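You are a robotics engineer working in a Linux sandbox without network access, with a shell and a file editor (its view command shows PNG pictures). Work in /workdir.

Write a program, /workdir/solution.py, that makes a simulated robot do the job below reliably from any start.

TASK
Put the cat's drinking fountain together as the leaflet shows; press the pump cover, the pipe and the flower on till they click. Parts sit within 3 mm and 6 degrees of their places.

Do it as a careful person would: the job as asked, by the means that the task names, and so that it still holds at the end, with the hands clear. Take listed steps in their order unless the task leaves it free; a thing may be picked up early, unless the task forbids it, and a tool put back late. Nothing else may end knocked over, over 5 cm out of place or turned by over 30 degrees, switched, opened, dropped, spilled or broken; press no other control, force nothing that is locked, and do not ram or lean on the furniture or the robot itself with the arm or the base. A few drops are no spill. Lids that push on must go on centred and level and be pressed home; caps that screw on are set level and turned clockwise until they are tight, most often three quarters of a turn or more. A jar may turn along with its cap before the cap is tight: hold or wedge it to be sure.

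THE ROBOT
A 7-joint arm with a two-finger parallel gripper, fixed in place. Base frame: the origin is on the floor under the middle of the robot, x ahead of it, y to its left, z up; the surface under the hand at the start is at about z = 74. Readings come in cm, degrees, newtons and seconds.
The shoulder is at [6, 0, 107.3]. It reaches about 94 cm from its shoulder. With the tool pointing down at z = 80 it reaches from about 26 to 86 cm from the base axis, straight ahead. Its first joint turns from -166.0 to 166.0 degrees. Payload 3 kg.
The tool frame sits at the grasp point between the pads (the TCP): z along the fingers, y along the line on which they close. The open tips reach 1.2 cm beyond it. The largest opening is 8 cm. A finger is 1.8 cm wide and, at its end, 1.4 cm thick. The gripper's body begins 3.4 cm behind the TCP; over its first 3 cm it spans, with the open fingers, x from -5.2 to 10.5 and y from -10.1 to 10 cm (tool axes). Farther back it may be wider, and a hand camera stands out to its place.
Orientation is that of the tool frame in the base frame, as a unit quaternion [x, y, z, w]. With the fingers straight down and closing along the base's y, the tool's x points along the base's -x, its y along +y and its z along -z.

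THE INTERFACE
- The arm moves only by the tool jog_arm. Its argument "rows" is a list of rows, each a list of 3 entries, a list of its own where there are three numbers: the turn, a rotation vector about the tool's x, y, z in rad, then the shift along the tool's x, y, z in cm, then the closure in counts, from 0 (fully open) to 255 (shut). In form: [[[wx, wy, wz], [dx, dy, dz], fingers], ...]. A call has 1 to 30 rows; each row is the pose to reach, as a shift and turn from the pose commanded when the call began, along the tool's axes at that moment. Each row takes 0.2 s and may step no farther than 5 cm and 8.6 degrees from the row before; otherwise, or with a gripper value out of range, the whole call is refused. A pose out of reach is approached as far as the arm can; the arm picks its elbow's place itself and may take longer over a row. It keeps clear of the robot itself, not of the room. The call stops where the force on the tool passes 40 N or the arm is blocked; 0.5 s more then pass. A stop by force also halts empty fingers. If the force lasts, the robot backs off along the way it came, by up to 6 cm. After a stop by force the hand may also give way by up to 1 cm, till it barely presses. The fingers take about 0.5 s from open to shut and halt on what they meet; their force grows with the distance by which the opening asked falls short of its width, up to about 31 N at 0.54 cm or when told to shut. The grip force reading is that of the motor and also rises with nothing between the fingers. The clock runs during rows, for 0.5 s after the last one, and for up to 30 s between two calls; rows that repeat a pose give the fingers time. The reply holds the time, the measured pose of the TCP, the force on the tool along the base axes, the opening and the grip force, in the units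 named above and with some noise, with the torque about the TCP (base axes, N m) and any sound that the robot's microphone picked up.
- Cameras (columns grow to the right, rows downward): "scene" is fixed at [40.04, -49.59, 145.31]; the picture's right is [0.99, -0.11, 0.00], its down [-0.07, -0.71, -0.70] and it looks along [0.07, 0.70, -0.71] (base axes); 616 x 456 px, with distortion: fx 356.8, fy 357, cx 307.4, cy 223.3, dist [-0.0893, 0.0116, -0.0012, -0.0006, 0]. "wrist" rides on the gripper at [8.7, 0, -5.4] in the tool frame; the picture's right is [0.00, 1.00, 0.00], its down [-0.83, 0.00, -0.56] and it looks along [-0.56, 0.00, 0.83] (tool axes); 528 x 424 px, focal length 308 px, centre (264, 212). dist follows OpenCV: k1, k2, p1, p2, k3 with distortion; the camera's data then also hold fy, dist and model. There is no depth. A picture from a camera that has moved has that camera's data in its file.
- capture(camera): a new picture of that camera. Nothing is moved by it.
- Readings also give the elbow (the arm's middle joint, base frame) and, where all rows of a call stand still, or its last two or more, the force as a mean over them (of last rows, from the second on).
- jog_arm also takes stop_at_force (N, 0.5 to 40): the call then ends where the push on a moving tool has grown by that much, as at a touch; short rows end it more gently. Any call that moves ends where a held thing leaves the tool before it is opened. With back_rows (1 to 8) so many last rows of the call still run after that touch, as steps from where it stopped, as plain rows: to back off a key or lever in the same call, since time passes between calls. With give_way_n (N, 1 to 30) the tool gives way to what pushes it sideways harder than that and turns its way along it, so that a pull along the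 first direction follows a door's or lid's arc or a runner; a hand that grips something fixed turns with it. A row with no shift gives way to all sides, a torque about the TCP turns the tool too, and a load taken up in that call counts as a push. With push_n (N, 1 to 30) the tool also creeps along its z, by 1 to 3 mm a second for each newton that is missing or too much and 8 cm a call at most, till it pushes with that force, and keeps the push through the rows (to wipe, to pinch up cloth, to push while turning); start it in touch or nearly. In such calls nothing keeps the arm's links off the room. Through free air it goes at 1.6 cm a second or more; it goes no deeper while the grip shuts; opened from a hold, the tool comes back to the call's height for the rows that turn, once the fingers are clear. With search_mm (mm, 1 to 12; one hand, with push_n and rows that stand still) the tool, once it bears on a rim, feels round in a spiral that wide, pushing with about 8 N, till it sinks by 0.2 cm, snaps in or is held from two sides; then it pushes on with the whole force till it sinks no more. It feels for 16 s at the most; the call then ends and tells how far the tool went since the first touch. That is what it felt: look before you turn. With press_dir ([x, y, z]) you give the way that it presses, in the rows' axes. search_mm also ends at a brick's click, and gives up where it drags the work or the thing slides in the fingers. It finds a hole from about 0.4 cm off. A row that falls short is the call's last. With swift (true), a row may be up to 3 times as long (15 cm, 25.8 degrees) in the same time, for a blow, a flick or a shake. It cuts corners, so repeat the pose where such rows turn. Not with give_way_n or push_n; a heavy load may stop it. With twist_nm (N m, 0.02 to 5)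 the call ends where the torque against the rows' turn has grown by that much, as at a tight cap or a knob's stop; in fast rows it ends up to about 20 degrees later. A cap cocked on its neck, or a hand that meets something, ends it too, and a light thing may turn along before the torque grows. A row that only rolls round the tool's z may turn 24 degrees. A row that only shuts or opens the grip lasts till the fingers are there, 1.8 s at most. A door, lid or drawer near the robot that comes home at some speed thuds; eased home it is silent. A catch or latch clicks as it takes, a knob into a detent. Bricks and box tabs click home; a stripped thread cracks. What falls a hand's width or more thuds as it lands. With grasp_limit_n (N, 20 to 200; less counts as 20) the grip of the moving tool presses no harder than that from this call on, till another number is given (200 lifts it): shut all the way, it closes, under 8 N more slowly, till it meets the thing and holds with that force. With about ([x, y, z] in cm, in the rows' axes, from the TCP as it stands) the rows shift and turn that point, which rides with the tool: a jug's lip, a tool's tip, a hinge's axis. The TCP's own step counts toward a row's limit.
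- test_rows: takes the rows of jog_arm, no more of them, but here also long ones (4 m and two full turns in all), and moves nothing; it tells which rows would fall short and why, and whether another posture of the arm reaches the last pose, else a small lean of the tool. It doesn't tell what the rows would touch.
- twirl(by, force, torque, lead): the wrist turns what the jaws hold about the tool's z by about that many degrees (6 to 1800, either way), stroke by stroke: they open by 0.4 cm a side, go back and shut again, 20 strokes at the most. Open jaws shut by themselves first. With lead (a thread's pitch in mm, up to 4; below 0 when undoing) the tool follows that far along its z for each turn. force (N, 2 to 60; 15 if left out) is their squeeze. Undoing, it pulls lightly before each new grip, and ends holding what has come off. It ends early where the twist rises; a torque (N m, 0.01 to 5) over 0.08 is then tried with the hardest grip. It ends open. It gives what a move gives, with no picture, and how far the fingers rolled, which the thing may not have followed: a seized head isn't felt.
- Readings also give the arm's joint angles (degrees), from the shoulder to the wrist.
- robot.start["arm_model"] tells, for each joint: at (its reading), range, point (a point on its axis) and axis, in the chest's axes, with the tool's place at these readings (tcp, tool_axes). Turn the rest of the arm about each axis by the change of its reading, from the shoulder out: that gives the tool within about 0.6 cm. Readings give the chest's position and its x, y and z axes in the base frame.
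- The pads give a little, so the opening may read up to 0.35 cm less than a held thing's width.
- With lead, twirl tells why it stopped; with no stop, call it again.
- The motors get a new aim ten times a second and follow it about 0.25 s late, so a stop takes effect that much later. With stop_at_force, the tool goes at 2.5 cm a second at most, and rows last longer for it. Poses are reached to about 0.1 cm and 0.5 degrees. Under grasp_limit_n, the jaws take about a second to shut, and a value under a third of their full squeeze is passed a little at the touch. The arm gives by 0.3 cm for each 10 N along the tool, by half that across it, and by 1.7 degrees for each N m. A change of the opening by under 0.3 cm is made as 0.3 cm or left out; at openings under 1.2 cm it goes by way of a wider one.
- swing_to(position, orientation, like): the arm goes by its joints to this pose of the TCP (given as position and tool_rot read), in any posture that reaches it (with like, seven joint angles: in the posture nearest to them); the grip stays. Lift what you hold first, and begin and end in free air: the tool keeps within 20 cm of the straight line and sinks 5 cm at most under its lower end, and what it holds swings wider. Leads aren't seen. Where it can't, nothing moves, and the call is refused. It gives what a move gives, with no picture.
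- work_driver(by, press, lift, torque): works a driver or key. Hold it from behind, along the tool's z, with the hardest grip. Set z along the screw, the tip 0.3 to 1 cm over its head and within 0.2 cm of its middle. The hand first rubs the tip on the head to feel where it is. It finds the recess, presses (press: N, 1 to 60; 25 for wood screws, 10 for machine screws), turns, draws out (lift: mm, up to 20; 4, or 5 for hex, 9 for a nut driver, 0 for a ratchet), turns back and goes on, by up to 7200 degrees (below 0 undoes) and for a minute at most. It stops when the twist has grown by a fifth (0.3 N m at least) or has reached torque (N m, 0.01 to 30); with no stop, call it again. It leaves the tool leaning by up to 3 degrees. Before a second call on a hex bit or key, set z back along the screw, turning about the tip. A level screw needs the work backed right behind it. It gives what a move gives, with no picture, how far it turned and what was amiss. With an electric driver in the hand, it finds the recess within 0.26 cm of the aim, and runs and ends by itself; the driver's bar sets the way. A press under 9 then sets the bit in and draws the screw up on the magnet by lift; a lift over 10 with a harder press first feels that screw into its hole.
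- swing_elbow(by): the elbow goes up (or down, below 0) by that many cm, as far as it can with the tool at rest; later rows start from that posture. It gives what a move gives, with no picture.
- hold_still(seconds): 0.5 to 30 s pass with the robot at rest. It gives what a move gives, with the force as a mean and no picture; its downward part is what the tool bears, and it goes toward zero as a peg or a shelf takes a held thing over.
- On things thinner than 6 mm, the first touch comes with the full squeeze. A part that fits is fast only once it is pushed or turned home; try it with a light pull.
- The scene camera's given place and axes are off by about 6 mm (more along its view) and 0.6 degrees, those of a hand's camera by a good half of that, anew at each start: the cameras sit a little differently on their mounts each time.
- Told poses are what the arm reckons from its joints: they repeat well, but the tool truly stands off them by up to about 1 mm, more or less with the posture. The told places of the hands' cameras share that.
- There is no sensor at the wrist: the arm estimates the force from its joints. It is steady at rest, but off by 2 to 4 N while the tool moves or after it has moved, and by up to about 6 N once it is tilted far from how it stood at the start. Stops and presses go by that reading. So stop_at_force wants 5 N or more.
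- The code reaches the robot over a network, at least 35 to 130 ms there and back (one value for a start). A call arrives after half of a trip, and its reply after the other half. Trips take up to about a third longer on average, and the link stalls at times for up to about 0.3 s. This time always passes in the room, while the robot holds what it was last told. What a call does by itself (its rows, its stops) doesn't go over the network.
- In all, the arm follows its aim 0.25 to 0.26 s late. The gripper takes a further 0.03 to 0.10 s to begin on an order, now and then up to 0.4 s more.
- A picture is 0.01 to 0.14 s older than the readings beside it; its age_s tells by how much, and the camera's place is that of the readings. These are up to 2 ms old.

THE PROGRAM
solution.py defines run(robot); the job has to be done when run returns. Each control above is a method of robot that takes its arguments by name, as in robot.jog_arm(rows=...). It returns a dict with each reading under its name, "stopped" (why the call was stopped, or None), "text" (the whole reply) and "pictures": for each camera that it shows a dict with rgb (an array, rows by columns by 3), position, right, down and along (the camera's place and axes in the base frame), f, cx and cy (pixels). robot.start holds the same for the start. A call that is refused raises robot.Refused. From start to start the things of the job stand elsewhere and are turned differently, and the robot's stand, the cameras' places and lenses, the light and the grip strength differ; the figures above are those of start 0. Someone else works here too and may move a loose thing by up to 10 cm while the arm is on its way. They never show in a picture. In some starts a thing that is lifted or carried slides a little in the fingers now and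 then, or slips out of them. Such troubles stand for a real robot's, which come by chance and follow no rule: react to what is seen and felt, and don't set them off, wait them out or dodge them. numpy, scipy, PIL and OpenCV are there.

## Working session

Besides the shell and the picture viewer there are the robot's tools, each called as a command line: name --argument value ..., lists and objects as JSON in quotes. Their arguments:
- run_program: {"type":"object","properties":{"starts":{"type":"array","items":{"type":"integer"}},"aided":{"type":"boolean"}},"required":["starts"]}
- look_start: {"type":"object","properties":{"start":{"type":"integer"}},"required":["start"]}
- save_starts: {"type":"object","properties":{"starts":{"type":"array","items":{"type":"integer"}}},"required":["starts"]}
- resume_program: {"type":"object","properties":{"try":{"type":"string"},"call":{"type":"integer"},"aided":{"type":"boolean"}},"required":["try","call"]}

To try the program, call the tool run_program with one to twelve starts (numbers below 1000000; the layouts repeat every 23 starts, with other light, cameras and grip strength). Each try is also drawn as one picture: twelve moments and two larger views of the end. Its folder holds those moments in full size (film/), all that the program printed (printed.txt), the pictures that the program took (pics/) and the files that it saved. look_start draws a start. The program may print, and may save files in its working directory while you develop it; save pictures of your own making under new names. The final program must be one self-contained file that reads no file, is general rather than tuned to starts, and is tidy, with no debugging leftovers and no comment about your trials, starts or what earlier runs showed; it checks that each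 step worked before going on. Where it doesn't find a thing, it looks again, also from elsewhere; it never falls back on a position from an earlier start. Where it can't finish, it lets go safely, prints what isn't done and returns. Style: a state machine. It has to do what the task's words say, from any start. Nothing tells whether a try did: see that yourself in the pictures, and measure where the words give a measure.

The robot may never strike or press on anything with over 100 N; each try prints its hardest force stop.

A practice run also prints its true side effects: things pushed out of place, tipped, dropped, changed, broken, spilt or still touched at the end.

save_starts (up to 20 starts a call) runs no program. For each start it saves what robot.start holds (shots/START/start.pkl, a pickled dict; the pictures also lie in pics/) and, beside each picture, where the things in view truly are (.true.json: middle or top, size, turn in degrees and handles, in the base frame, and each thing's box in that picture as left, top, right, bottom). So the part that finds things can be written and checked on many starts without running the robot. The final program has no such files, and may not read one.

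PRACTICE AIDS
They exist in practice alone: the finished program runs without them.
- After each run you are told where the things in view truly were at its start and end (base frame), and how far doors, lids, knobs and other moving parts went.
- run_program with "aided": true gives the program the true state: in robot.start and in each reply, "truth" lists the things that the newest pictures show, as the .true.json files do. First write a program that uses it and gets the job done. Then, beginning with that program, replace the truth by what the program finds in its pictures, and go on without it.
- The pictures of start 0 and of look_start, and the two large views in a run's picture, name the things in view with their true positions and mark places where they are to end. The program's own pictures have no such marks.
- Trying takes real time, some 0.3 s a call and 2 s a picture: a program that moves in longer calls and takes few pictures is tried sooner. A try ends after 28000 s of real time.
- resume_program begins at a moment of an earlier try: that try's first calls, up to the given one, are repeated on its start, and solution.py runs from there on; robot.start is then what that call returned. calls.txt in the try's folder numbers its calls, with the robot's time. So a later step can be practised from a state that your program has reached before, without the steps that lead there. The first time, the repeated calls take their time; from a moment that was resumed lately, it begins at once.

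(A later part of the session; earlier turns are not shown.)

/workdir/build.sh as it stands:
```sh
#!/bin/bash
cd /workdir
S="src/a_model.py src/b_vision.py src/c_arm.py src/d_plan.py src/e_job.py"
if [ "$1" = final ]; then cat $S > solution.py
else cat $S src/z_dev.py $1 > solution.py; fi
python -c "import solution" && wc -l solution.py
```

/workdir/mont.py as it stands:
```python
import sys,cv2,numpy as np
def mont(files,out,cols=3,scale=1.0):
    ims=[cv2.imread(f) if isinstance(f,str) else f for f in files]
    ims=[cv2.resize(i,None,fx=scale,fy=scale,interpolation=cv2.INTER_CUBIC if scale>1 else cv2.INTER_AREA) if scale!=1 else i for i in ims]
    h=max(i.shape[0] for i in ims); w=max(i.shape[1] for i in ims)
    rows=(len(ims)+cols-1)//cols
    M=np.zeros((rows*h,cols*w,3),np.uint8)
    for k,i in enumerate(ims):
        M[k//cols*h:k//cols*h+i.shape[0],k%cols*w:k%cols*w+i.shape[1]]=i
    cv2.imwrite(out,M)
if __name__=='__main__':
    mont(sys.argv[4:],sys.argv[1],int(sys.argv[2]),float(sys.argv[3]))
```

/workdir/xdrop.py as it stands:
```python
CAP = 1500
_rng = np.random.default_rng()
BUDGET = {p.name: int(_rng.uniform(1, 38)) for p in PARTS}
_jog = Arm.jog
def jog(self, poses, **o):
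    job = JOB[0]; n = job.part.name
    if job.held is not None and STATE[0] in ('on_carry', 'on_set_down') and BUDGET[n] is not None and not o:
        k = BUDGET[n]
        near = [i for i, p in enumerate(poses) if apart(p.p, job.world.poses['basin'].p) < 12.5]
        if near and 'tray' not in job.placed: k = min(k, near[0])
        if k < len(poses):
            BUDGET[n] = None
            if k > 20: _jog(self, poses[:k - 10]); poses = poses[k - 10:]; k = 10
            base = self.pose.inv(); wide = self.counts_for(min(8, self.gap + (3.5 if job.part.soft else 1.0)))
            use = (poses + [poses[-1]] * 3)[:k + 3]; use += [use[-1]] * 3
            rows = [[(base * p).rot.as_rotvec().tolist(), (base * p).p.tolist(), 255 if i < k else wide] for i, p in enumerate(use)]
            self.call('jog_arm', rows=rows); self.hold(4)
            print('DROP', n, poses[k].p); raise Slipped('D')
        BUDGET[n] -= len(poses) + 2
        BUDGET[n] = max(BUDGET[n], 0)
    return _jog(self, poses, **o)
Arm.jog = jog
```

```bash
cd /workdir && cat src/e_job.py
```

```text
# ---------------------------------------------------------------- the job

SWEEPS = ((52, -20, 0), (58, -12, 12), (40, -25, -12))   # radius, lean and offset of the looks over the table
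SWEEP_ANGLES = np.array([-50, -25, 0, 25, 50, 72])
SURVEY_HEIGHT = 106.0
CRUISE = 92.0        # the TCP's height on the way
CARRY_PACE = 2.6     # cm per row
COVER_SHOULDER = 5.3   # from this height down the foam ring has to be round
SLIP_LEANS = (0, -8, 8, -18, 18)
RING_PINCH = (1.3, 5.3)   # the height of the tips and the opening at which it is held and still round enough
BASIN_LEAN = 12.0    # as far as the hand can lean in the basin
SURE = 0.57          # the support that a fit needs where the hand has not felt the part to be there
SETBACKS = 8         # allowed for one part
APPROACHES = 16      # likewise


class State(Enum):
    SURVEY = auto()
    CALIBRATE = auto()
    NEXT = auto()
    SEARCH = auto()
    APPROACH = auto()
    DRAG = auto()
    GRASP = auto()
    SET_DOWN = auto()
    CARRY = auto()
    INSERT = auto()
    RESEAT = auto()
    CHECK = auto()
    RECOVER = auto()
    FINISH = auto()


class Job:
    def __init__(self, robot):
        self.arm = Arm(robot)
        self.eye = Eye(self.arm)
        self.world = World()
        self.survey_views = []
        self.table = None
        self.placed = []         # names of the parts that are home
        self.part = PARTS[0]     # the one that is due, or one that is in its way
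        self.last_place = None   # where it was last known to be
        self.setbacks = self.approaches = 0
        self.grasp = None
        self.held = None         # its pose in the tool frame
        self.depth_error = None  # how far off along its line of sight the camera sees it there
        self.seat_yaw = None     # the hand's yaw for fitting it

    @property
    def due(self):
        return PARTS[min(len(self.placed), len(PARTS) - 1)]

    @property
    def load(self):
        return None if self.held is None else self.held.apply(self.part.shape.points)

    def run(self):
        state = State.SURVEY
        while state is not None:
            try:
                state = getattr(self, 'on_' + state.name.lower())()
            except Trouble as trouble:
                print(f'{self.part.name}: {trouble}')
                self.setbacks += 1
                if state is State.FINISH:
                    break
                state = State.RECOVER if self.setbacks <= SETBACKS else State.FINISH
        missing = [part.name for part in PARTS if part.name not in self.placed]
        print('Not done: ' + ', '.join(missing) if missing else 'The fountain is assembled.')

    # ------------------------------------------------------------ getting about

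    def room(self, stances):
        return self.world.clearance(stances, self.arm.gap if self.held else OPEN, self.load)

    def travel(self, goal):
        """Goes to a stance over and around the things on the table."""
        start = self.arm.stance

        def routes():
            if span(start, goal)[0] < 20:
                yield [start, goal]
            for z in (goal.p[2], CRUISE, CRUISE + 6):
                ends = [highest(s, z) for s in (start, goal)]
                yield [start, *ends, goal]
                for r in (72, 64, 54) if z >= CRUISE else ():
                    inner = [Stance.from_polar(min(r, e.polar[0]), e.polar[1], max(z, e.p[2]), *e.polar[3:])
                             for e in ends]
                    yield [start, ends[0], *inner, ends[1], goal]
                    upright = [Stance.from_polar(*s.polar[:4]) for s in inner]
                    yield [start, ends[0], inner[0], *upright, inner[1], ends[1], goal]

        wanted = max(0.05, min(2.3, self.room([start]), self.room([goal])) - 0.3)
        best = (-np.inf, None)
        for route in routes():
            best = max(best, (self.room(along(route)), route), key=lambda option: option[0])
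            if best[0] >= wanted:
                break
        if best[0] < min(wanted, 0.3):
            raise Trouble('there is no clear way')
        self.follow(best[1][1:])
        self.arm.keep_elbow_up()

    def follow(self, stances):
        for stance in stances:
            if np.dot(span(self.arm.stance, stance), [1, 0.2]) > 0.3:
                self.arm.move(stance, *[CARRY_PACE] * (self.held is not None))

    def carry_low(self, end):
        """Takes the held part towards a point, low and over bare table, where a fall does no harm."""
        start, size = self.arm.stance, self.part.shape.size
        first, vias, last = (np.array([[radius(p), azimuth(p)] for p in points])
                             for points in ([start.p], self.table.spots, [end]))
        shares = np.linspace(0, 1, 14)[:, None, None]
        ways = np.concatenate([first + shares * (vias - first), vias + shares * (last - vias)])
        ways = ways[..., :1] * heading(ways[..., 1]) + at_height(SHOULDER, TABLE + 0.6)
        gaps = self.world.distances(ways.reshape(-1, 3), size + 4).reshape(ways.shape[:2]) - size
        risks = 1 + 6 * np.clip(1 - gaps[1:] / 4, 0, 1)
        via = vias[(np.linalg.norm(np.diff(ways, axis=0), axis=2) * risks).sum(0).argmin()]

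        def clear_stretch(lift):
            z = start.p[2] - start.pose.apply(self.load)[:, 2].min() + TABLE + lift
            route = [start]
            for r, angle in (first[0], via, last[0]):
                leg = along([route[-1], Stance.from_polar(r, angle, z, *start.polar[3:])])
                clear = list(takewhile(lambda s: self.room([s]) > wanted, leg))
                route += clear[-1:]
                if len(clear) < len(leg):
                    break
            return route

        wanted = min(1.5, self.room([start]) - 0.2)
        low, high = clear_stretch(2.2), clear_stretch(4.7)
        if wanted > 0:
            self.follow((high if apart(high[-1].p, end) < apart(low[-1].p, end) - 6 else low)[1:])

    def roomiest(self, stances):
        """Of stances in order of preference, the first with ample room, else the one with the most."""
        rooms = [min(1.5, self.room([s, s.shifted(3 * UP)])) for s in stances]
        if max(rooms) < 0.1:
            raise Trouble('there is no room for the hand')
        return stances[int(np.argmax(rooms))]

    # ------------------------------------------------------------ looking

    def blockers(self, view, *but):
        held = [] if self.held is None else [(self.part.shape.solids, view.tool * self.held)]
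        return self.world.without('stand', *but).blockers + held

    def sweep(self, r, lean, offset):
        """Views of the whole table."""
        angles = SWEEP_ANGLES + offset
        for angle in angles if azimuth(self.arm.pose.p) < angles.mean() else angles[::-1]:
            self.travel(Stance.from_polar(r, angle, SURVEY_HEIGHT, lean=lean))
            yield self.eye.look()

    def views_of(self, place, distance, count):
        """Views of a place from several sides."""
        point = place + 1.2 * UP
        for twist in (0, 90, -90, 45, -45, 135, 180):
            for lean in (-10, 0, 12, 24, -30):
                stance = Stance(point, azimuth(point) + twist, lean)
                stance = stance.shifted(point - (stance.pose * self.eye.mount).apply(distance * UP))
                eye = stance.pose.apply(self.eye.mount.p)
                if count and self.room([stance]) > 1.5 and not hidden(point[None] + UP, eye, self.world.blockers)[0]:
                    self.travel(stance)
                    count -= 1
                    yield self.eye.look()
                    break

    def take_stock(self, views, names):
        """Assigns the named upright things to what the pictures show; returns those that were not found."""
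        places, scores = [], {}
        for kind in {kind_of(name) for name in names}:
            for score, pose in sightings(views, kind, TABLE + STAND_TOP * (kind == 'pipe')):
                if score > 0.15:
                    place = next((i for i, p in enumerate(places) if apart(p, pose.p) < 3.0), len(places))
                    places += [pose.p] * (place == len(places))
                    scores.setdefault((kind, place), (score, pose))
        table = np.array([[scores.get((kind_of(name), i), (0.0,))[0] for i in range(len(places))] for name in names])
        missing = list(names)
        for row, place in zip(*linear_sum_assignment(table.reshape(len(names), -1), maximize=True)):
            if table[row, place] > 0:
                self.world.poses[names[row]] = scores[kind_of(names[row]), place][1]
                missing.remove(names[row])
        return missing

    def locate(self, view, pose):
        """Measures the part at or near a pose; returns its pose or None."""
        shape, blockers = self.part.shape, self.blockers(view, self.part.name)
        fit = confirm(view, shape, pose, 1.2, blockers)
        if fit.support < 0.6:
            other = recognise(view, shape, self.world.without(self.part.name).floor(pose.apply(shape.middle)), blockers)
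            fit = other if other.support > fit.support + 0.08 else fit
        return fit.pose if fit.support > 0.4 else None

    def inspect(self, pose):
        """Looks from close by at what seemed to be the part; returns its pose or None."""
        place = self.world.floor(pose.apply(self.part.shape.middle))
        for view in self.views_of(place, 19.0, 2):
            if self.part.kind == 'pipe':
                self.find_stand([view], place)
            found = self.locate(view, pose.shifted(self.world.floor(place) - place))
            if found is not None:
                return found
        return None

    def follow_up(self, view, level, tried):
        """Inspects whatever in a view looks like the part and has not been tried; returns its pose or None."""
        shape, blockers = from_afar(self.part.kind), self.blockers(view)
        fits = [recognise(view, shape, self.world.floor(place), blockers)
                for place in strays(view, shape, blockers, level) if self.table.holds(place)]
        for fit in sorted(fits, reverse=True):
            place = fit.pose.apply(shape.middle)
            if fit.support > 0.25 and all(apart(place, other) > 2.0 for other in tried):
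                tried.append(place)
                pose = self.inspect(fit.pose)
                if pose is not None:
                    return pose
        return None

    def find_stand(self, views, near):
        stand = find_stand(views, near)
        if stand is not None:
            self.world.poses['stand'] = stand

    def in_basin(self):
        basin = self.world.poses['basin']
        return [name for name, pose in self.world.poses.items() if name != 'basin' and apart(pose.p, basin.p) < 8]

    def move_basin(self, shift):
        for name in [*self.in_basin(), 'basin']:
            self.world.poses[name] = self.world.poses[name].shifted(shift * [1, 1, 0])

    def basin_shift(self, view):
        """How far the basin stands from where it was, or None; once the dish hides its rim, the dish tells."""
        name = 'dish' if 'dish' in self.in_basin() else 'basin'
        known = self.world.poses[name]
        fit = measure([view], SHAPES[name], known, FREE if name == 'dish' else FLAT, 1.0, self.blockers(view, name))
        return fit.pose.p - known.p if fit.support > 0.45 else None

    def over_basin(self):
        """A view from above the basin, and whether the basin shows in it; what is in the basin moves with it."""
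        basin, twist = self.world.poses['basin'], 0.0
        if self.due.kind == 'filter':
            twist = wrap(self.world.poses['tray'].yaw + 90 - azimuth(basin.p), 180)
        over = Stance(at_height(basin.p, TABLE + (16.5 if 'pipe' in self.in_basin() else 14.0)),
                      azimuth(basin.p) + twist)
        self.travel(self.roomiest([over.shifted(d * heading(over.yaw)) for d in (3.5, 2, 0, -2)]))
        view = self.eye.look()
        shift = self.basin_shift(view)
        if shift is not None:
            self.move_basin(shift)
        return view, shift is not None

    def look_at_basin(self):
        """A view of the basin from above; if it is gone, it is found anew."""
        view, seen = self.over_basin()
        for sweep in SWEEPS:
            if not seen:
                kind, z = ('dish', self.world.poses['dish'].p[2]) if 'dish' in self.in_basin() else ('basin', TABLE)
                found = sightings(list(self.sweep(*sweep)), kind, z)
                if found and found[0][0] > 0.15:
                    self.move_basin(found[0][1].p - self.world.poses['basin'].p)
                view, seen = self.over_basin()
        if not seen:
            raise Trouble('the basin is not to be seen')
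        return view

    def is_new(self, view, pose):
        """Whether the due part at a pose accounts for what has changed in the basin since the last one went in."""
        return stands_out(view, self.due.shape, pose, self.blockers(view, self.due.name)) > 0.25

    def at_home(self, view, home, support):
        """The pose of the due part if a view of the basin shows it in its place, else None."""
        part = self.due
        freedom = FREE if part.wide else (1.0, 0.3, 0.001) if part.soft else FLAT
        fit = measure([view], part.shape, home, freedom, 0.4, self.blockers(view, part.name))
        there = fit.support > support and np.linalg.norm(fit.pose.p - home.p) < 0.36 and fit.pose.tilt < 4
        return fit.pose if there and self.is_new(view, fit.pose) else None

    def perched(self, view):
        """The pose of the due part if a view of the basin shows it caught above its place, else None."""
        part, blockers = self.due, self.blockers(view)
        tilts, spread = ((8, 16, 24), 6.0) if part.wide else ((15, 32, 50), 0.7)
        rots = Rot.from_euler('ZY', [(0, 0), *product(range(0, 360, 30), tilts)], degrees=True)
        feet = [at_height(self.home(), TABLE + z) for z in np.arange(part.entry, part.seat, -0.7)[:5]]
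        fits = [measure([view], part.shape, Pose(*guess), FREE, spread, blockers) for guess in product(feet, rots)]
        fit = max(measure([view], part.shape, fit.pose, FREE, 0.0, blockers) for fit in sorted(fits)[-4:])
        return fit.pose if fit.support > SURE and self.is_new(view, fit.pose) else None

    def in_sight(self, view, pose):
        blockers = self.world.without('stand').blockers
        return hidden(pose.apply(self.part.shape.points), view.camera.p, blockers).mean() < 0.4

    def unsquashed(self, view):
        """The view in a space that is stretched so far that the soft part in the fingers has its own shape."""
        return replace(view, gap=self.grasp.width, squash=(view.gap + PAD_GIVE) / self.grasp.width)

    def fit_in_hand(self, view, held, lean, freedom, spread):
        """Measures the part from a guess that it has pivoted between the fingers by a lean."""
        guess = view.tool * Pose(np.zeros(3), turn('y', lean)) * held
        return measure([view], self.part.shape, guess, freedom, spread, self.world.without('stand').blockers,
< truncated lines 307-425 >
....p[2] > enough:
                arm.lower(seat.at_height(bottom), force=force)
        for feel in ({}, {'search_mm': 3}):
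            if arm.pose.p[2] > enough and arm.clicks == clicks:
                arm.hold(6, push_n=8, **feel)
                arm.lower(arm.stance.at_height(bottom))
        if arm.pose.p[2] > enough + 0.05 and arm.clicks == clicks:
            raise Trouble('the part does not go in')

    def slide_on(self):
        """Sets the squeezed ring on the cover and lets it spring back bit by bit, till it is round and slides down."""
        part, arm, shoulder = self.part, self.arm, self.aim(COVER_SHOULDER)
        if arm.lower(shoulder, pace=0.1) and arm.pose.p[2] > shoulder.p[2] + 0.5:
            raise Trouble('the part does not go on')
        centred = Pose(at_height(self.home(), TABLE + COVER_SHOULDER))
        for step in range(-7, 2):
            arm.grip(part.width + 0.35 * step)
            if step in (-4, -3):   # round enough to be measured, and still too narrow to drop
                ring = measure([self.unsquashed(self.eye.look())], part.shape, centred, (1.0, 0.02, 2.0), 0.8)
                if ring.support > 0.4:
                    arm.settle(arm.stance.shifted((centred.p - ring.pose.p) * [1, 1, 0]))

    def level_ring(self, height):
        """Holds the ring level and centred, with its foot at a height over the table."""
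        shape = self.part.shape
        middle = at_height(self.home(), TABLE + height) + shape.middle
        stance = Stance(middle, self.arm.stance.yaw, np.clip(bearing(-self.held.axis[[2, 0]]), -BASIN_LEAN, BASIN_LEAN))
        self.arm.move(stance.shifted(middle - (stance.pose * self.held).apply(shape.middle)), pace=0.3)

    def press_home(self, clicks):
        for push in (20, 26, 30):
            if self.arm.clicks == clicks:
                self.arm.hold(10, push_n=push)
        if self.arm.clicks == clicks:
            self.arm.ease_off()
            self.arm.lower(self.arm.stance.shifted(-1.3 * UP), pace=0.06, force=32.0)
        if self.arm.clicks == clicks:
            raise Trouble('it does not click')

    def leave_at_home(self):
        part = self.part
        self.let_go(min(OPEN, part.width + 1.0))
        self.world.poses[part.name] = Pose(self.home(), turn('z', self.world.poses[part.name].yaw))
        self.seat_yaw = None
        self.arm.rise(4.0, pace=2.0)
        self.arm.spread(OPEN)

    # ------------------------------------------------------------ the states

    def on_survey(self):
        self.arm.grip(OPEN)
        self.arm.keep_elbow_up()
        self.arm.rise(SURVEY_HEIGHT - self.arm.pose.p[2])
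        self.world, self.survey_views = World(), []
        for sweep in SWEEPS:
            self.survey_views += self.sweep(*sweep)
            if self.eye.white is None:
                self.eye.learn_colours(self.survey_views)
            leaflet = find_leaflet(self.survey_views)
            if leaflet is not None:
                self.world.poses['leaflet'] = leaflet
            missing = self.take_stock(self.survey_views, ['basin'] + [part.name for part in PARTS])
            if not missing:
                break
        if 'dish' in missing or 'basin' in missing:
            raise Trouble('not found: ' + ', '.join(missing))
        return State.CALIBRATE

    def on_calibrate(self):
        dish, views = self.world.poses['dish'], []
        over = Stance(at_height(dish.p, TABLE + 11.0), azimuth(dish.p))
        high = over.shifted(7 * UP)
        turned = [[replace(over, yaw=over.yaw + twist).shifted(h * UP) for h in (0, 3, 6)] for twist in (-85, 0, 90)]
        for options in ([high.shifted(5 * heading(over.yaw)), high], *turned):
            self.travel(self.roomiest(options))
            views.append(self.eye.look())
        change, dish = self.eye.calibrate(views, dish)
        for view in self.survey_views:
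            view.camera = view.camera * change
        for name, pose in list(self.world.poses.items()):
            nearest = min(self.survey_views, key=lambda v: abs(azimuth(v.tool.p) - azimuth(pose.p)))
            views, spread = (self.survey_views, 0.0) if name == 'leaflet' else ([nearest], 1.2)
            fit = measure(views, from_afar(kind_of(name)), pose, spread=spread)
            if fit.support > 0.4:
                self.world.poses[name] = fit.pose
        self.world.poses['dish'] = dish
        if 'pipe' in self.world.poses:
            self.find_stand(self.survey_views, self.world.poses['pipe'].p)
        self.table = find_table(self.survey_views, [pose.p for pose in self.world.poses.values()])
        self.eye.memory = [*self.survey_views, self.look_at_basin()]
        return State.NEXT

    def on_next(self):
        if len(self.placed) == len(PARTS):
            return State.FINISH
        self.part, self.last_place = self.due, None
        self.setbacks = self.approaches = 0
        return State.APPROACH

    def on_search(self):
        """Looks for a lost part in the basin if it was lost there, round its last place, then over the whole table."""
        part, near, basin = self.part, self.last_place, self.world.poses['basin']
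        pose, tried = None, []
        self.arm.spread(OPEN)
        if part is self.due and near is not None and apart(near, basin.p) < 13:
            view, _ = self.over_basin()
            if not part.clicks and self.at_home(view, Pose(self.home()), SURE) is not None:
                self.world.poses[part.name] = Pose(self.home())
                return State.CHECK
            pose = self.perched(view) or self.follow_up(view, self.world.floor(basin.apply([5, 0, 0]))[2], tried)
        views = chain(() if near is None else self.views_of(at_height(near, TABLE), 30.0, 3),
                      *(self.sweep(*sweep) for sweep in SWEEPS))
        pose = pose or next(filter(None, (self.follow_up(view, TABLE, tried) for view in views)), None)
        if pose is None:
            self.setbacks += 2
            raise Trouble('the part is nowhere to be seen')
        self.world.poses[part.name] = pose
        return State.APPROACH

    def on_approach(self):
        """Chooses a grasp and measures the part from right above it."""
        part = self.part
        if part.name not in self.world.poses:
            return State.SEARCH
        self.approaches += 1
        if self.approaches > APPROACHES:
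            raise Trouble('the part cannot be taken upright')
        others, pose = self.world.without(part.name), self.world.poses[part.name]
        self.last_place = pose.p
        if part.soft and part is self.due and apart(pose.apply(part.shape.middle), self.home()) < 2.0:
            return State.RESEAT
        grasp = plan_grasp(others, part, pose)
        if grasp is None and part is self.due:
            self.part = self.in_the_way() or part
            if self.part is not part:
                return State.APPROACH
        grasp = grasp or plan_drag(others, part, pose)
        if grasp is None:
            del self.world.poses[part.name]
            raise Trouble('the hand cannot get at the part')
        self.arm.spread(OPEN)
        self.travel(grasp.stance.shifted(LOOK_HEIGHT * UP))
        pose = self.locate(self.eye.look(), grasp.pose)
        if pose is None:
            del self.world.poses[part.name]
            return State.SEARCH
        self.world.poses[part.name] = pose
        shift = pose.apply(part.shape.middle) - grasp.pose.apply(part.shape.middle)
        if np.linalg.norm(shift) > 0.6 or pose.turned_from(grasp.pose) > 6:
            return State.APPROACH
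        self.grasp = replace(grasp, stance=grasp.stance.shifted(shift), pose=pose)
        return State.GRASP if grasp.drag is None else State.DRAG

    def on_drag(self):
        arm, stance, drag = self.arm, self.grasp.stance, self.grasp.drag
        arm.grip(0.0)
        arm.move(stance.shifted(1.5 * UP))
        arm.lower(stance.shifted(-1.0 * UP), force=5.0)
        way = [arm.pose.shifted(share * drag) for share in np.linspace(0, 1, 24)]
        arm.jog(way, push_n=6, press_dir=arm.pose.rot.inv().apply(-UP).tolist())
        arm.rise(3.0)
        self.world.poses[self.part.name] = self.grasp.pose.shifted(drag)
        return State.APPROACH

    def on_grasp(self):
        part, arm, grasp = self.part, self.arm, self.grasp
        del self.world.poses[part.name]
        arm.spread(grasp.opening)
        arm.move(grasp.stance.shifted(3.5 * UP))
        if arm.lower(grasp.stance, pace=0.5, force=8.0):
            raise Trouble('the fingers met something on the way down')
        arm.settle(grasp.stance)
        view, pose = self.eye.look(), grasp.pose
        if self.in_sight(view, pose):
            fit = measure([view], part.shape, pose, (0.03, 0.1, 0.001), 0.2, self.blockers(view))
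            if fit.support < 0.35:
                raise Trouble('the part is no longer between the fingers')
            pose = fit.pose
        arm.grip(0.0)
        if not (0.8 if grasp.regrasps or part.soft else grasp.width - 0.6) < arm.gap < grasp.width + 0.3:
            raise Trouble(f'the fingers closed to {arm.gap:.1f} cm')
        self.held, self.depth_error = squared(view.tool.inv() * pose, part.shape), np.zeros(3)
        arm.rise(2.2, pace=1.0)
        self.check_hold(self.eye.look())
        return State.SET_DOWN if grasp.regrasps or part is not self.due else State.CARRY

    def on_set_down(self):
        self.put_down()
        self.part = self.due
        if self.seat_yaw is not None:
            self.seat_yaw = None
            self.arm.spread(OPEN)
            self.eye.memory.append(self.look_at_basin())
        return State.APPROACH

    def on_carry(self):
        """Brings the part over its home and sees that the basin is still there, unless the part hides it."""
        part, home = self.part, self.home()
        twists = [0, 20, -20, 45, -45, 90, -90]
        if part.kind == 'filter':
            twists = wrap(self.world.poses['tray'].yaw - azimuth(home), 180) + np.array([0, 180])
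        foot = at_height(home, TABLE + max(part.entry, 7.8) + 2.0)
        hover = self.roomiest([self.stance_for(foot, azimuth(home) + twist, 0.0) for twist in twists])
        self.seat_yaw = hover.yaw
        self.carry_low(hover.p)
        self.travel(hover)
        view = self.eye.look()
        self.check_hold(view)
        shift = np.zeros(3) if part.wide else self.basin_shift(view)
        if shift is None:
            raise Trouble('the basin has been moved')
        if np.linalg.norm(shift[:2]) > 0.2:
            self.move_basin(shift)
        return State.INSERT

    def on_insert(self):
        part, arm, clicks = self.part, self.arm, self.arm.clicks
        entry = self.aim(part.entry + 0.7)
        arm.move(entry.at_height(arm.pose.p[2]), CARRY_PACE)
        if arm.lower(entry, pace=0.5, force=8.0):
            raise Trouble('the part met something on the way down')
        self.check_hold(self.eye.look())
        arm.settle(self.aim(part.entry + 0.4))
        if part.soft:
            self.slide_on()
        else:
            self.seat(clicks)
        if part.clicks:
            self.press_home(clicks)
        self.leave_at_home()
        return State.CHECK

    def on_reseat(self):
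        """Takes the ring, which has caught askew on the cover, so lightly that it stays round, and slides it on."""
        part, arm = self.part, self.arm
        pose, (tips, gap) = self.world.poses.pop(part.name), RING_PINCH
        yaw = azimuth(pose.p) + wrap(bearing(pose.axis) - azimuth(pose.p), 180)
        lean = -np.sign(pose.axis @ heading(yaw)) * min(pose.tilt, BASIN_LEAN)
        arm.spread(part.width + 1.6)
        self.travel(Stance(pose.apply(tips * UP) + (TIP + 3.0) * UP, yaw, lean))
        view = self.eye.look()
        fit = measure([view], part.shape, pose, FREE, 0.5, self.blockers(view))
        if fit.support < 0.5:
            raise Trouble('the part has moved')
        self.grasp = Grasp(Stance(fit.pose.apply(tips * UP) + TIP * UP, yaw, lean), fit.pose, part.width, arm.gap)
        arm.lower(self.grasp.stance, pace=0.4, force=8.0)
        arm.grip(gap + 0.5)
        arm.grip(gap)
        self.held = squared(arm.pose.inv() * fit.pose, part.shape)
        arm.rise(max(0.5, TABLE + COVER_SHOULDER - fit.pose.p[2]), pace=0.3)
        self.level_ring(COVER_SHOULDER + 0.5)
        view = self.unsquashed(self.eye.look())
        fit = max(self.fit_in_hand(view, self.held, lean, (0.5, 0.5, 8.0), 0.8) for lean in SLIP_LEANS)
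        if fit.support > 0.45:
            self.held = squared(view.tool.inv() * fit.pose, part.shape)
            self.level_ring(COVER_SHOULDER + 0.2)
            arm.lower(arm.stance.shifted(-1.5 * UP), pace=0.1)
        self.leave_at_home()
        return State.CHECK

    def on_check(self):
        """Sees that the part sits in its place, and measures what the next one goes on."""
        part, poses = self.part, self.world.poses
        view = self.look_at_basin()
        pose = self.at_home(view, poses[part.name], SURE if part.soft else 0.4)
        if pose is None:
            self.last_place = poses.pop(part.name).p
            raise Trouble('the part is not in its place')
        poses[part.name] = pose
        if part.kind == 'dish':
            pipe = measure([view], SHAPES['pipe'], poses['pipe'], FLAT, 0.25, self.blockers(view, 'pipe'))
            poses['pipe'] = pipe.pose if pipe.support > 0.5 else poses['pipe']
        self.placed.append(part.name)
        self.eye.memory.append(self.look_at_basin() if (part.kind == 'filter') != (self.due.kind == 'filter') else view)
        return State.NEXT

    def on_recover(self):
        """Backs away upwards; then puts down what is held, or goes for the part again."""
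        arm = self.arm
        if self.table is None:
            return State.SURVEY
        if self.held is not None and arm.gap < 0.6:
            self.held, self.last_place = None, arm.pose.p
        if self.held is None and 0.6 < arm.gap and arm.counts > arm.counts_for(arm.gap) + 3:
            arm.grip(min(OPEN, arm.gap + 1.2))
        arm.ease_off()
        over_basin = apart(arm.pose.p, self.world.poses['basin'].p) < 10
        arm.rise(max(2.0, (CRUISE if over_basin else TABLE + 10) - arm.pose.p[2]), pace=2.0)
        if self.held is not None:
            arm.grip(0.0)
            return State.SET_DOWN
        self.part = self.due
        return State.APPROACH

    def on_finish(self):
        """Lets go of what is held, on a free place or else right where it is, and takes the hand away."""
        arm = self.arm
        if self.held is not None and arm.gap > 0.6:
            try:
                self.put_down()
            except Trouble:
                arm.lower(arm.stance.at_height(lowest_tcp(round(arm.stance.lean))), pace=0.4)
                self.let_go(min(OPEN, arm.gap + 1.2))
        arm.rise(max(2.0, CRUISE + 8 - arm.pose.p[2]))
        return None


def run(robot):
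    Job(robot).run()
```

```bash
cd /workdir && sed -n 300,430p src/e_job.py; cat src/z_dev.py
```

```text
        """The view in a space that is stretched so far that the soft part in the fingers has its own shape."""
        return replace(view, gap=self.grasp.width, squash=(view.gap + PAD_GIVE) / self.grasp.width)

    def fit_in_hand(self, view, held, lean, freedom, spread):
        """Measures the part from a guess that it has pivoted between the fingers by a lean."""
        guess = view.tool * Pose(np.zeros(3), turn('y', lean)) * held
        return measure([view], self.part.shape, guess, freedom, spread, self.world.without('stand').blockers,
                       view.tool.rot.as_matrix().T[[0, 2]])

    def check_hold(self, view):
        """Sees whether the part has slid in the fingers, and if so, how it sits now."""
        shape, expected = self.part.shape, self.held.shifted(self.depth_error)
        if self.part.soft:
            view = self.unsquashed(view)
        if not self.in_sight(view, view.tool * expected):
            return
        fit = self.fit_in_hand(view, expected, 0, (0.1, 0.1, 3.0), 0.25)
        if fit.support < 0.55:
            other = max(self.fit_in_hand(view, expected, lean, (0.5, 0.5, 8.0), 1.2) for lean in SLIP_LEANS)
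            fit = other if other.support > fit.support + 0.08 else fit
        if fit.support < 0.35:
            self.arm.grip(0.0)
            raise Trouble('the part is not to be seen in the fingers')
        seen = squared(view.tool.inv() * fit.pose, shape)
        shift = seen.apply(shape.middle) - expected.apply(shape.middle)
        ray = unit(expected.apply(shape.middle) - self.eye.mount.p)
        deeper, across = shift @ ray, np.linalg.norm(np.cross(shift, ray))
        if across > 0.07 or abs(deeper) > 0.9 or seen.turned_from(self.held) > (1.0 if self.part.wide else 3.5):
            self.held = seen.shifted(-self.depth_error)
        else:
            self.depth_error = self.depth_error + deeper * ray

    # ------------------------------------------------------------ handling

    def stance_for(self, foot, yaw, lean):
        """The stance that puts the held part's foot at a point."""
        return Stance(foot - Stance(foot, yaw, lean).pose.rot.apply(self.held.p), yaw, lean)

    def let_go(self, gap):
        self.arm.ease_off()
        self.world.poses[self.part.name] = self.arm.pose * self.held
        self.held = None
        self.arm.grip(gap)

    def in_the_way(self):
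        """A loose part without which the hand could get at the one that is due, or None."""
        pose = self.world.poses[self.due.name]
        for other in PARTS[len(self.placed) + 1:]:
            if other.name in self.world.poses and apart(self.world.poses[other.name].p, pose.p) < other.shape.size + 12:
                if plan_grasp(self.world.without(self.due.name, other.name), self.due, pose):
                    return other
        return None

    def free_spot(self, landing):
        """Where to put the held part down so that the next grasp is a better one: the stance and the part's pose."""
        part, now = self.part, self.arm.stance
        due = self.world.poses.get(self.due.name)
        rim = circle(part.shape.size, 0.6, 16)
        for spot in sorted(self.table.spots, key=lambda s: apart(s, self.last_place)):
            gap = self.world.distances(np.vstack([rim, 0.5 * rim]) + spot).min()
            if gap < (1.5 if part.wide else 4.0) or (due is not None and apart(spot, due.p) < part.shape.size + 14):
                continue
            for twist in sorted((now.polar[3], -90, -60, 0, 60, 90, 120, 180), key=lambda t: abs(t - now.polar[3])):
                stance = Stance(at_height(spot, landing.tcp_height), azimuth(spot) + twist, landing.lean)
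                if self.world.clearance([stance.shifted(h * UP) for h in (0.05, 3, 6)], OPEN) < 1.5:
                    continue
                pose = stance.pose * self.held
                pose = part.shape.resting(at_height(pose.apply(part.shape.middle), TABLE),
                                          part.shape.rests[landing.rest], bearing(pose.axis) if landing.rest else pose.yaw)
                grasp = plan_grasp(self.world, part, pose, thorough=False)
                if grasp is not None and grasp.regrasps <= landing.rest:
                    return stance, pose
                if not landing.rest:
                    break
        raise Trouble('there is no free place on the table')

    def put_down(self):
        part, arm = self.part, self.arm
        landing = plan_landing(part.shape, self.held)
        if landing is None:
            raise Trouble('the part cannot be put down as it is held')
        stance, pose = self.free_spot(landing)
        self.carry_low(stance.p)
        self.travel(stance.shifted(3.0 * UP))
        with suppress(Trouble):
            self.check_hold(self.eye.look())
        update = plan_landing(part.shape, self.held)
        if update is not None and update.rest == landing.rest and abs(update.lean - landing.lean) < 15:
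            stance = replace(stance, lean=update.lean).at_height(update.tcp_height)
        arm.move(stance.shifted(2.0 * UP))
        if arm.lower(stance.shifted(-0.08 * UP), pace=0.15) and arm.pose.p[2] > stance.p[2] + 1.2:
            self.table.spots = [spot for spot in self.table.spots if apart(spot, stance.p) > part.shape.size + 5]
            raise Trouble('the place is not free')
        self.let_go(self.grasp.opening)
        self.world.poses[part.name] = pose
        arm.rise(6.0, pace=2.0)

    def home(self):
        """Where the due part's foot is to end."""
        part = self.due
        base = self.world.poses[part.onto]
        if part.kind != 'filter':
            return at_height(base.p, TABLE + part.seat)
        wells = [base.apply([side * WELL_OFFSET, 0, 0]) for side in (1, -1)]
        filled = [self.world.poses[name].p for name in self.placed if kind_of(name) == 'filter']
        well = max(wells, key=lambda w: min([apart(w, p) for p in filled], default=radius(w)))
        return at_height(well, TABLE + part.seat)

    def aim(self, height):
        """The stance that holds the part level with its foot over its home, at a height over the table."""
        nominal = self.part.tips + TIP
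        lean = bearing(-self.held.axis[[2, 0]])
        grip = self.held.apply(nominal * UP)
        if abs(lean) > 8 or abs(grip[0]) > 0.7 or not -0.35 < grip[2] < 0.5:
            raise Trouble('the part has slid in the fingers')
        return self.stance_for(at_height(self.home(), TABLE + height), self.seat_yaw, lean * (abs(lean) > 1.5))

    def seat(self, clicks):
        """Lowers the part into its place, feeling for it if it catches on an edge."""
        part, arm = self.part, self.arm
        seat = self.aim(part.seat)
        limit = LOWEST_IN_BASIN + 0.04 * abs(seat.lean)
        bottom = max(seat.p[2] - 0.2, limit)
        enough = max(seat.p[2], limit) + (0.3 if part.clicks else 0.18)
        for force in (6.0, 9.0):
            if arm.pose.p[2] > enough:
                arm.lower(seat.at_height(bottom), force=force)
        for feel in ({}, {'search_mm': 3}):
            if arm.pose.p[2] > enough and arm.clicks == clicks:
                arm.hold(6, push_n=8, **feel)
                arm.lower(arm.stance.at_height(bottom))


# ======================= development harness (not part of the final program)
import pickle, time, traceback, sys
np.set_printoptions(precision=2, suppress=True, linewidth=200)
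LOG = []
CAP = 900
import builtins
_F = []
NOTES = []
def print(*a, **k):
    if not _F: _F.append(open('dev.txt', 'w'))
    builtins.print(*a, file=_F[0], flush=True)
    if sys._getframe(1).f_code.co_name == 'run' and not str(a[0]).startswith('corr'): NOTES.append(f'#{JOB[0].arm.robot.n} ' + ' '.join(map(str, a))[-160:])
_KIND = {'spout': 'flower'}
class _Spy:
    def __init__(s, robot):
        s.r = robot; s.start = robot.start; s.Refused = robot.Refused; s.n = 0; s.truth = robot.start.get('truth', [])
    def __getattr__(s, name):
        f = getattr(s.r, name)
        def g(**kw):
            if s.n > CAP: raise RuntimeError('call cap')
            r = f(**kw); s.n += 1
            if name == 'capture': s.truth = r.get('truth', []); s.pic = s.n
            skip = ('time_s','position','tool_rot','ft_force','torque','finger_gap','finger_force','joint angles','elbow','chest position','chest axes',"joints allow a turn about the tool's z of",'mean force','truth')
            ex = [l[:150] for l in r['text'].split('\n') if l.split(':')[0] not in skip and name != 'capture']
            opts = {k: v for k, v in kw.items() if k != 'rows'}
            if ex or r['stopped'] or (name == 'jog_arm' and opts):
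                print(f"    #{s.n} t{r['time_s']:.0f} {opts} {r['position']} F{r['ft_force']} gap {r['finger_gap']} {r['finger_force']} {ex}")
            return r
        return g
_measure = measure
def measure(views, shape, guess, *a, **k):
    fit = _measure(views, shape, guess, *a, **k)
    who = sys._getframe(1).f_code.co_name
    if who not in ('sightings', 'find_leaflet', 'calibrate', 'on_calibrate', 'confirm', '<genexpr>', 'perched') and sys._getframe(2).f_code.co_name != '<genexpr>': _note(who, views, shape, guess, fit)
    return fit
_confirm = confirm
def confirm(view, shape, guess, *a):
    fit = _confirm(view, shape, guess, *a)
    if sys._getframe(1).f_code.co_name == 'locate': _note('on_find', [view], shape, guess, fit)
    return fit
_recognise = recognise
def recognise(view, shape, place, *a):
    fit = _recognise(view, shape, place, *a); _note('recognise', [view], shape, Pose(place), fit); return fit
def _note(who, views, shape, guess, fit):
    if not hasattr(views[0], 'n'): views[0].n, views[0].truth = JOB[0].arm.robot.pic, JOB[0].arm.robot.truth
    k = next((k for k, v in SHAPES.items() if v.solids is shape.solids), '?')
    T = [t for t in getattr(views[0], 'truth', []) if _KIND.get(t['name'].split()[-1], t['name'].split()[-1]) == k]
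    tx = ''
    if T:
        t = min(T, key=lambda t: apart(t['centre'], fit.pose.p))
        h = max(getattr(s, 'high') if isinstance(s, Tube) else s.high[2] for s in shape.solids)
        tx = f"err {fit.pose.apply(h / 2 * UP) - t['centre']} ttilt {t['tilt']}"
    loc = views[0].tool.inv() * fit.pose
    print(f"  [{views[0].n}] {who} {k} sup {fit.support:.2f} d {fit.pose.p - guess.p} tilt {fit.pose.tilt:.1f} tool {loc.p} {tx}")
    LOG.append(('fit', who, k, views[0].n, (guess.p, guess.rot.as_quat()), (fit.pose.p, fit.pose.rot.as_quat()), fit.support))
_look = Eye.look
def look(self):
    v = _look(self); spy = self.arm.robot; v.truth = spy.truth; v.n = spy.n
    job = JOB[0]
    LOG.append(('view', v.n, dict(rgb=v.rgb, cam=(v.camera.p, v.camera.rot.as_quat()), tool=(v.tool.p, v.tool.rot.as_quat()), f=v.focal, c=v.centre, gap=v.gap, white=v.white, hue=v.table_hue, truth=v.truth,
        world={k: (p.p, p.rot.as_quat()) for k, p in job.world.poses.items()}, held=None if job.held is None else (job.held.p, job.held.rot.as_quat()), step=job.part.name, state=STATE[0])))
    return v
Eye.look = look
JOB = [None]; STATE = [None]
def _wrap(name):
    f = getattr(Job, name)
    def g(self):
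        STATE[0] = name
        a = self.arm
        print(f"{name} {self.part.name} #{a.robot.n} t{a.reading['time_s']:.0f} cpu{time.process_time():.0f}" + (f" grasp {self.grasp.stance.polar} n{self.grasp.regrasps}" if name == 'on_grasp' else ''))
        LOG.append(('state', name, a.robot.n, _snapshot(self)))
        return f(self)
    setattr(Job, name, g)
def _pack(p): return None if p is None else (p.p, p.rot.as_quat())
def _snapshot(j):
    return dict(world={k: _pack(p) for k, p in j.world.poses.items()}, held=_pack(j.held), placed=list(j.placed), mount=_pack(j.eye.mount), corr=_pack(j.eye.correction), white=j.eye.white, hue=j.eye.table_hue, counts=j.arm.counts)
for _n in [n for n in vars(Job) if n.startswith('on_')]: _wrap(_n)
def run(robot):
    JOB[0] = job = Job(_Spy(robot))
    try:
        job.run()
    except Exception:
        print(traceback.format_exc())
    finally:
        print('corr', job.eye.correction.p, np.degrees(job.eye.correction.rot.as_rotvec()), 'white', job.eye.white, job.eye.table_hue)
        for e in LOG:
            if e[0] == 'view': e[2]['rgb'] = cv2.imencode('.png', e[2]['rgb'])[1]
        pickle.dump(LOG, open('log.pkl', 'wb'))
        builtins.print(' | '.join(NOTES))
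```

```bash
cd /workdir && ./build.sh xdrop.py
```

```text
2175 solution.py
```

run_program --starts '[47,49,51,55]' --aided true

```text
start 47: the program ran to its end; ended at 1476 s after 826 calls; force stops 0; side effects: none; picture: runs/045_start47/film.png
truly, at the start (base frame, cm): fountain basin middle [52.0, 29.8, 77.9], turned -58.0 degrees; fountain pump middle [48.2, 76.8, 75.6], turned 114.0 degrees; pump impeller middle [53.9, 64.4, 75.6], turned 107.0 degrees; foam ring middle [21.8, 45.1, 75.1], turned 39.0 degrees; filter tray middle [62.5, 10.4, 75.0], turned 119.0 degrees; carbon filter middle [72.1, -4.6, 74.7], turned -158.0 degrees; carbon filter middle [77.9, 13.2, 74.7], turned 44.0 degrees; drinking dish middle [42.5, 48.8, 75.4], turned -56.0 degrees; pump cover middle [72.2, 24.8, 75.5], turned -1.0 degrees; riser pipe middle [31.6, 64.3, 77.7], turned -71.0 degrees; flower spout middle [50.7, -0.3, 75.2], turned -46.0 degrees
truly, at the end (base frame, cm): 
#60 pump: D | #154 impeller: D | #165 impeller: the part is no longer between the fingers | #244 cover: D | #294 ring: D | #354 pipe: D | #433 tray: D | #479 filter 1: D | #521 filter 2: D | #566 dish: D | #610 flower: D | #674 flower: the part is nowhere to be seen | #754 flower: the part is nowhere to be seen | #825 flower: the part is nowhere to be seen | #826 Not done: flower

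start 49: the program ran to its end; ended at 1065 s after 664 calls; force stops 0; side effects: none; picture: runs/045_start49/film.png
truly, at the start (base frame, cm): fountain basin middle [54.6, -25.1, 77.9], turned -102.0 degrees; fountain pump middle [45.5, 15.6, 75.6], turned 117.0 degrees; pump impeller middle [81.8, -0.5, 75.6], turned -18.0 degrees; foam ring middle [81.1, 8.2, 75.1], turned -37.0 degrees; filter tray middle [49.4, -44.4, 75.0], turned -8.0 degrees; carbon filter middle [34.3, -48.7, 74.7], turned 110.0 degrees; carbon filter middle [73.4, -53.0, 74.7], turned -140.0 degrees; drinking dish middle [45.0, 0.6, 75.4], turned -91.0 degrees; pump cover middle [31.4, -31.2, 75.5], turned 89.0 degrees; riser pipe middle [71.5, 6.0, 77.7], turned -95.0 degrees; flower spout middle [55.8, -60.7, 75.2], turned -134.0 degrees
truly, at the end (base frame, cm): fountain basin middle [54.6, -25.1, 77.9], turned -102.0 degrees; drinking dish middle [54.6, -25.2, 82.6], turned -103.0 degrees; flower spout middle [54.6, -25.2, 85.5], turned 149.0 degrees; leaflet middle [82.0, -26.7, 87.3], turned -109.0 degrees; drying stand middle [68.0, 6.2, 75.1], turned 175.0 degrees
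#42 pump: D | #126 impeller: D | #218 cover: D | #287 ring: D | #334 ring: the part is not in its place | #367 pipe: D | #415 tray: D | #430 tray: the part left the fingers | #476 filter 1: D | #543 filter 2: D | #589 dish: D | #631 flower: D | #664 The fountain is assembled.

start 51: the program ran to its end; ended at 1074 s after 487 calls; force stops 0; side effects: fo cover is still touched; picture: runs/045_start51/film.png
truly, at the start (base frame, cm): fountain basin middle [58.3, -19.2, 77.9], turned -100.0 degrees; fountain pump middle [55.8, 23.1, 75.6], turned 155.0 degrees; pump impeller middle [45.3, 13.5, 75.6], turned 16.0 degrees; foam ring middle [76.1, -8.7, 75.1], turned -171.0 degrees; filter tray middle [50.9, -44.4, 75.0], turned -171.0 degrees; carbon filter middle [67.2, -60.9, 74.7], turned -53.0 degrees; carbon filter middle [49.6, -65.0, 74.7], turned 45.0 degrees; drinking dish middle [62.6, 3.4, 75.4], turned -104.0 degrees; pump cover middle [68.2, -46.0, 75.5], turned 153.0 degrees; riser pipe middle [82.5, 15.7, 77.7], turned -130.0 degrees; flower spout middle [67.1, -39.1, 75.2], turned 178.0 degrees
truly, at the end (base frame, cm): fountain basin middle [58.3, -19.2, 77.9], turned -100.0 degrees; fountain pump middle [58.3, -19.2, 76.2], turned 132.0 degrees; pump impeller middle [58.4, -19.2, 77.2], turned -31.0 degrees; filter tray middle [51.0, -44.5, 75.0], turned -171.0 degrees; carbon filter middle [67.2, -60.9, 74.7], turned -53.0 degrees; carbon filter middle [49.6, -65.0, 74.7], turned 45.0 degrees; pump cover middle [54.5, -45.2, 99.6], turned 169.0 degrees; flower spout middle [67.1, -39.1, 75.2], turned 178.0 degrees
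#40 pump: D | #87 impeller: D | #153 cover: D | #172 cover: the part is not to be seen in the fingers | #270 cover: the hand cannot get at the part | #326 cover: the hand cannot get at the part | #333 cover: the hand cannot get at the part | #340 cover: the hand cannot get at the part | #401 cover: the hand cannot get at the part | #470 cover: the hand cannot get at the part | #486 cover: the fingers met something on the way down | #487 Not done: cover, ring, pipe, tray, filter 1, filter 2, dish, flower

start 55: the program ran to its end; ended at 965 s after 605 calls; force stops 0; side effects: none; picture: runs/045_start55/film.png
truly, at the start (base frame, cm): fountain basin middle [57.3, 6.0, 77.9], turned -74.0 degrees; fountain pump middle [70.0, 46.7, 75.6], turned -76.0 degrees; pump impeller middle [35.4, 17.8, 75.6], turned 7.0 degrees; foam ring middle [69.0, 27.9, 75.1], turned 97.0 degrees; filter tray middle [52.7, -15.6, 75.0], turned 18.0 degrees; carbon filter middle [70.5, -33.8, 74.7], turned -89.0 degrees; carbon filter middle [79.4, -30.9, 74.7], turned -92.0 degrees; drinking dish middle [50.9, 28.0, 75.4], turned -80.0 degrees; pump cover middle [70.8, -9.0, 75.5], turned -40.0 degrees; riser pipe middle [61.7, 45.1, 77.7], turned -103.0 degrees; flower spout middle [59.2, -30.2, 75.2], turned 62.0 degrees; drying stand middle [58.3, 45.8, 75.1], turned 167.0 degrees
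truly, at the end (base frame, cm): fountain basin middle [57.3, 6.0, 77.9], turned -74.0 degrees; drinking dish middle [57.4, 6.1, 82.6], turned -128.0 degrees; flower spout middle [57.3, 6.0, 85.5], turned 149.0 degrees; leaflet middle [89.8, 13.8, 87.3], turned -78.0 degrees
#36 pump: D | #84 impeller: D | #185 cover: the part is no longer between the fingers | #205 cover: D | #253 ring: D | #297 ring: the part is not in its place | #331 pipe: D | #377 tray: D | #437 filter 1: D | #483 filter 2: D | #529 dish: D | #572 flower: D | #605 The fountain is assembled.
```

```bash
cd /workdir && cat seg.sh lg.py; grep -n "DROP flower" -A25 runs/045_start47/dev.txt | cut -c1-230 | head -60
```

```text
#!/bin/bash
# seg.sh run from to
python - "$@" <<'P'
import sys,re
run,a,b=sys.argv[1],int(sys.argv[2]),int(sys.argv[3]); n=0
for l in open(f'/workdir/runs/{run}/dev.txt'):
    m=re.search(r'#(\d+)|^\s+\[(\d+)\]',l)
    if m: n=int(m.group(1) or m.group(2))
    l=l.replace("the force on the tool changed by as much as was asked","FORCE").replace("'stop_at_force'","saf"); l=re.sub(r"; the commanded.*| cpu\d+","",l); l=re.sub(r' +',' ',l)
    if a<=n<=b: print(l.rstrip()[:(400 if "TRIAL" in l else 170)])
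P
import pickle,sys,time
exec(''.join(open(f'/workdir/src/{f}.py').read() for f in ('a_model','b_vision','c_arm','d_plan','e_job')))
from mont import mont
np.set_printoptions(precision=2,suppress=True,linewidth=200)
def P(t): return None if t is None else Pose(np.array(t[0]),Rot.from_quat(t[1]))
KIND={'spout':'flower'}
def kind(t): n=t['name'].split()[-1]; return KIND.get(n,n)
def load(run):
    L=pickle.load(open(f'/workdir/runs/{run}/log.pkl','rb')); V={}
    last=[e for e in L if e[0]=='state'][-1][3]
    for e in L:
        if e[0]=='view':
            d=e[2]; v=View(cv2.imdecode(d['rgb'],1),P(d['cam']),d['f'],d['c'],P(d['tool']),d['gap'],last['white'],last['hue'])
            v.truth=d['truth']; v.n=e[1]; v.state=d['state']; v.step=d['step']; v.held=P(d['held'])
            v.world=World(); v.world.poses={k:P(p) for k,p in d['world'].items()}; V[e[1]]=v
    return L,V
def draw(v,items=(),half=None,sc=1,at=None,gain=1.3):
    im=np.ascontiguousarray(v.rgb[:,:,::-1]); im=(255*(im/255.)**(1/gain)).astype(np.uint8)
    if half:
        u,w=v.project(np.array(at,float)); M=np.array([[-sc,0,(u+half)*sc],[0,-sc,(w+half)*sc]],float); size=(int(2*half*sc),)*2
    else: M=np.array([[-sc,0,527*sc],[0,-sc,423*sc]],float); size=(int(528*sc),int(424*sc))
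    im=cv2.warpAffine(im,M,size,flags=cv2.INTER_CUBIC)
    for k,pose,*bl in items:
        s=SHAPES[k]; Q,_=outline(v,s,pose,bl[0] if bl else ())
        if s.dots: Q=np.vstack([Q,*s.dots])
        for q in v.project(pose.apply(Q))@M[:,:2].T+M[:,2]: cv2.circle(im,tuple(np.round(q*8).astype(int)),8,(0,0,255),-1,cv2.LINE_AA,3)
    cv2.putText(im,str(v.n),(4,14),0,0.5,(255,255,0),1)
    return im
def tr(v,k): return next((t for t in v.truth if kind(t)==k),None)
class FakeArm:
    def __init__(s,v): s.pose=v.tool; s.stance=Stance.of(v.tool); s.gap=v.gap
def job_at(L,V,n,state=None):
    S=[e for e in L if e[0]=='state' and e[2]==n and (state is None or e[1]==state)][0][3]
    v=V[max(k for k in V if k<=n)]
    j=Job.__new__(Job); j.arm=FakeArm(v); j.world=World({k:P(p) for k,p in S['world'].items()}); j.held=P(S['held']); j.placed=S['placed']
    j.part=next(p for p in PARTS if p.name==v.step); j.last_place=v.tool.p
    j.eye=Eye(j.arm); j.eye.mount=P(S['mount']); return j
def ortho(v,z=TABLE,sc=4,img=None):
    X,Y=np.meshgrid(np.arange(105,10,-1/sc),np.arange(90,-90,-1/sc),indexing='ij')
    uv=v.project(np.dstack([X,Y,0*X+z])).astype(np.float32)
    return cv2.remap(v.rgb[:,:,::-1].copy() if img is None else img,uv[...,0],uv[...,1],cv2.INTER_LINEAR)
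def opx(p,sc=4): return (int((90-p[1])*sc),int((105-p[0])*sc))
378:DROP flower [52.    8.66 85.12]
379-flower: D
380-on_recover flower #610 t986 cpu52
381-on_approach flower #611 t987 cpu52
382-on_search flower #611 t987 cpu52
383-  [613] recognise flower sup 0.00 d [-1.74 -0.83  0.  ] tilt 0.0 tool [  9.61 -19.3   24.  ] 
384-  [613] recognise flower sup 0.63 d [-0.58  0.11 -0.  ] tilt 0.0 tool [-23.85  -8.15  17.98] 
385-  [615] on_find flower sup 0.27 d [ 0.69 -0.08 -0.  ] tilt 0.0 tool [-2.87 -0.16 11.64] 
386-  [615] recognise flower sup 0.33 d [ 1.68 -0.34  0.89] tilt 48.0 tool [-3.69 -0.47 10.6 ] 
387-  [617] on_find flower sup 0.32 d [ 0.83 -0.67  0.  ] tilt 0.0 tool [-1.6  -0.89 11.78] 
388-  [617] recognise flower sup 0.36 d [1.17 0.48 0.89] tilt 48.0 tool [-2.56 -1.29 10.7 ] 
389-  [619] recognise flower sup 0.52 d [-0.32 -0.01 -0.  ] tilt 0.0 tool [ -0.25 -15.98  22.19] 
390-  [619] recognise flower sup 0.33 d [ 0.83 -1.39  0.89] tilt 48.0 tool [-20.05  28.01  17.57] 
391-  [621] on_find flower sup 0.11 d [-0.48 -1.27  0.  ] tilt 48.0 tool [-1.77  0.   11.15] 
392-  [621] recognise flower sup 0.15 d [-1.75 -0.92  0.89] tilt 48.0 tool [-0.68  0.38 11.79] 
393-  [623] on_find flower sup 0.08 d [-0.13 -1.1  -0.  ] tilt 48.0 tool [-2.03  0.28 10.88] 
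394-  [623] recognise flower sup 0.16 d [-1.6  -1.08  0.89] tilt 48.0 tool [-1.2   1.62 11.35] 
395-  [627] recognise flower sup 0.55 d [-0.32  0.02 -0.  ] tilt 0.0 tool [-15.97  15.98  19.48] 
396-  [627] recognise flower sup 0.15 d [ 0.72 -5.92  0.89] tilt 48.0 tool [-35.06 -15.82  15.11] 
397-  [631] recognise flower sup 0.00 d [ 1.86 -5.09  0.  ] tilt 0.0 tool [  1.4  -34.65  26.03] 
398-  [631] recognise flower sup 0.25 d [-0.07 -1.72  0.89] tilt 48.0 tool [-40.27  18.96  18.34] 
399-  [631] recognise flower sup 0.24 d [-4.46 -3.74  0.89] tilt 48.0 tool [-40.26  18.96  18.34] 
400-  [633] recognise flower sup 0.36 d [-0.75  1.56  0.89] tilt 48.0 tool [ 6.85 28.38 35.68] 
401-  [636] on_find flower sup 0.08 d [-1.21 -0.38  0.  ] tilt 48.0 tool [-2.61  1.04 10.65] 
402-  [636] recognise flower sup 0.14 d [-1.92 -1.92  0.89] tilt 48.0 tool [-0.22  1.86 11.08] 
403-  [638] on_find flower sup 0.13 d [-1.17  1.01 -0.  ] tilt 48.0 tool [-3.16 -2.01 10.63] 
```

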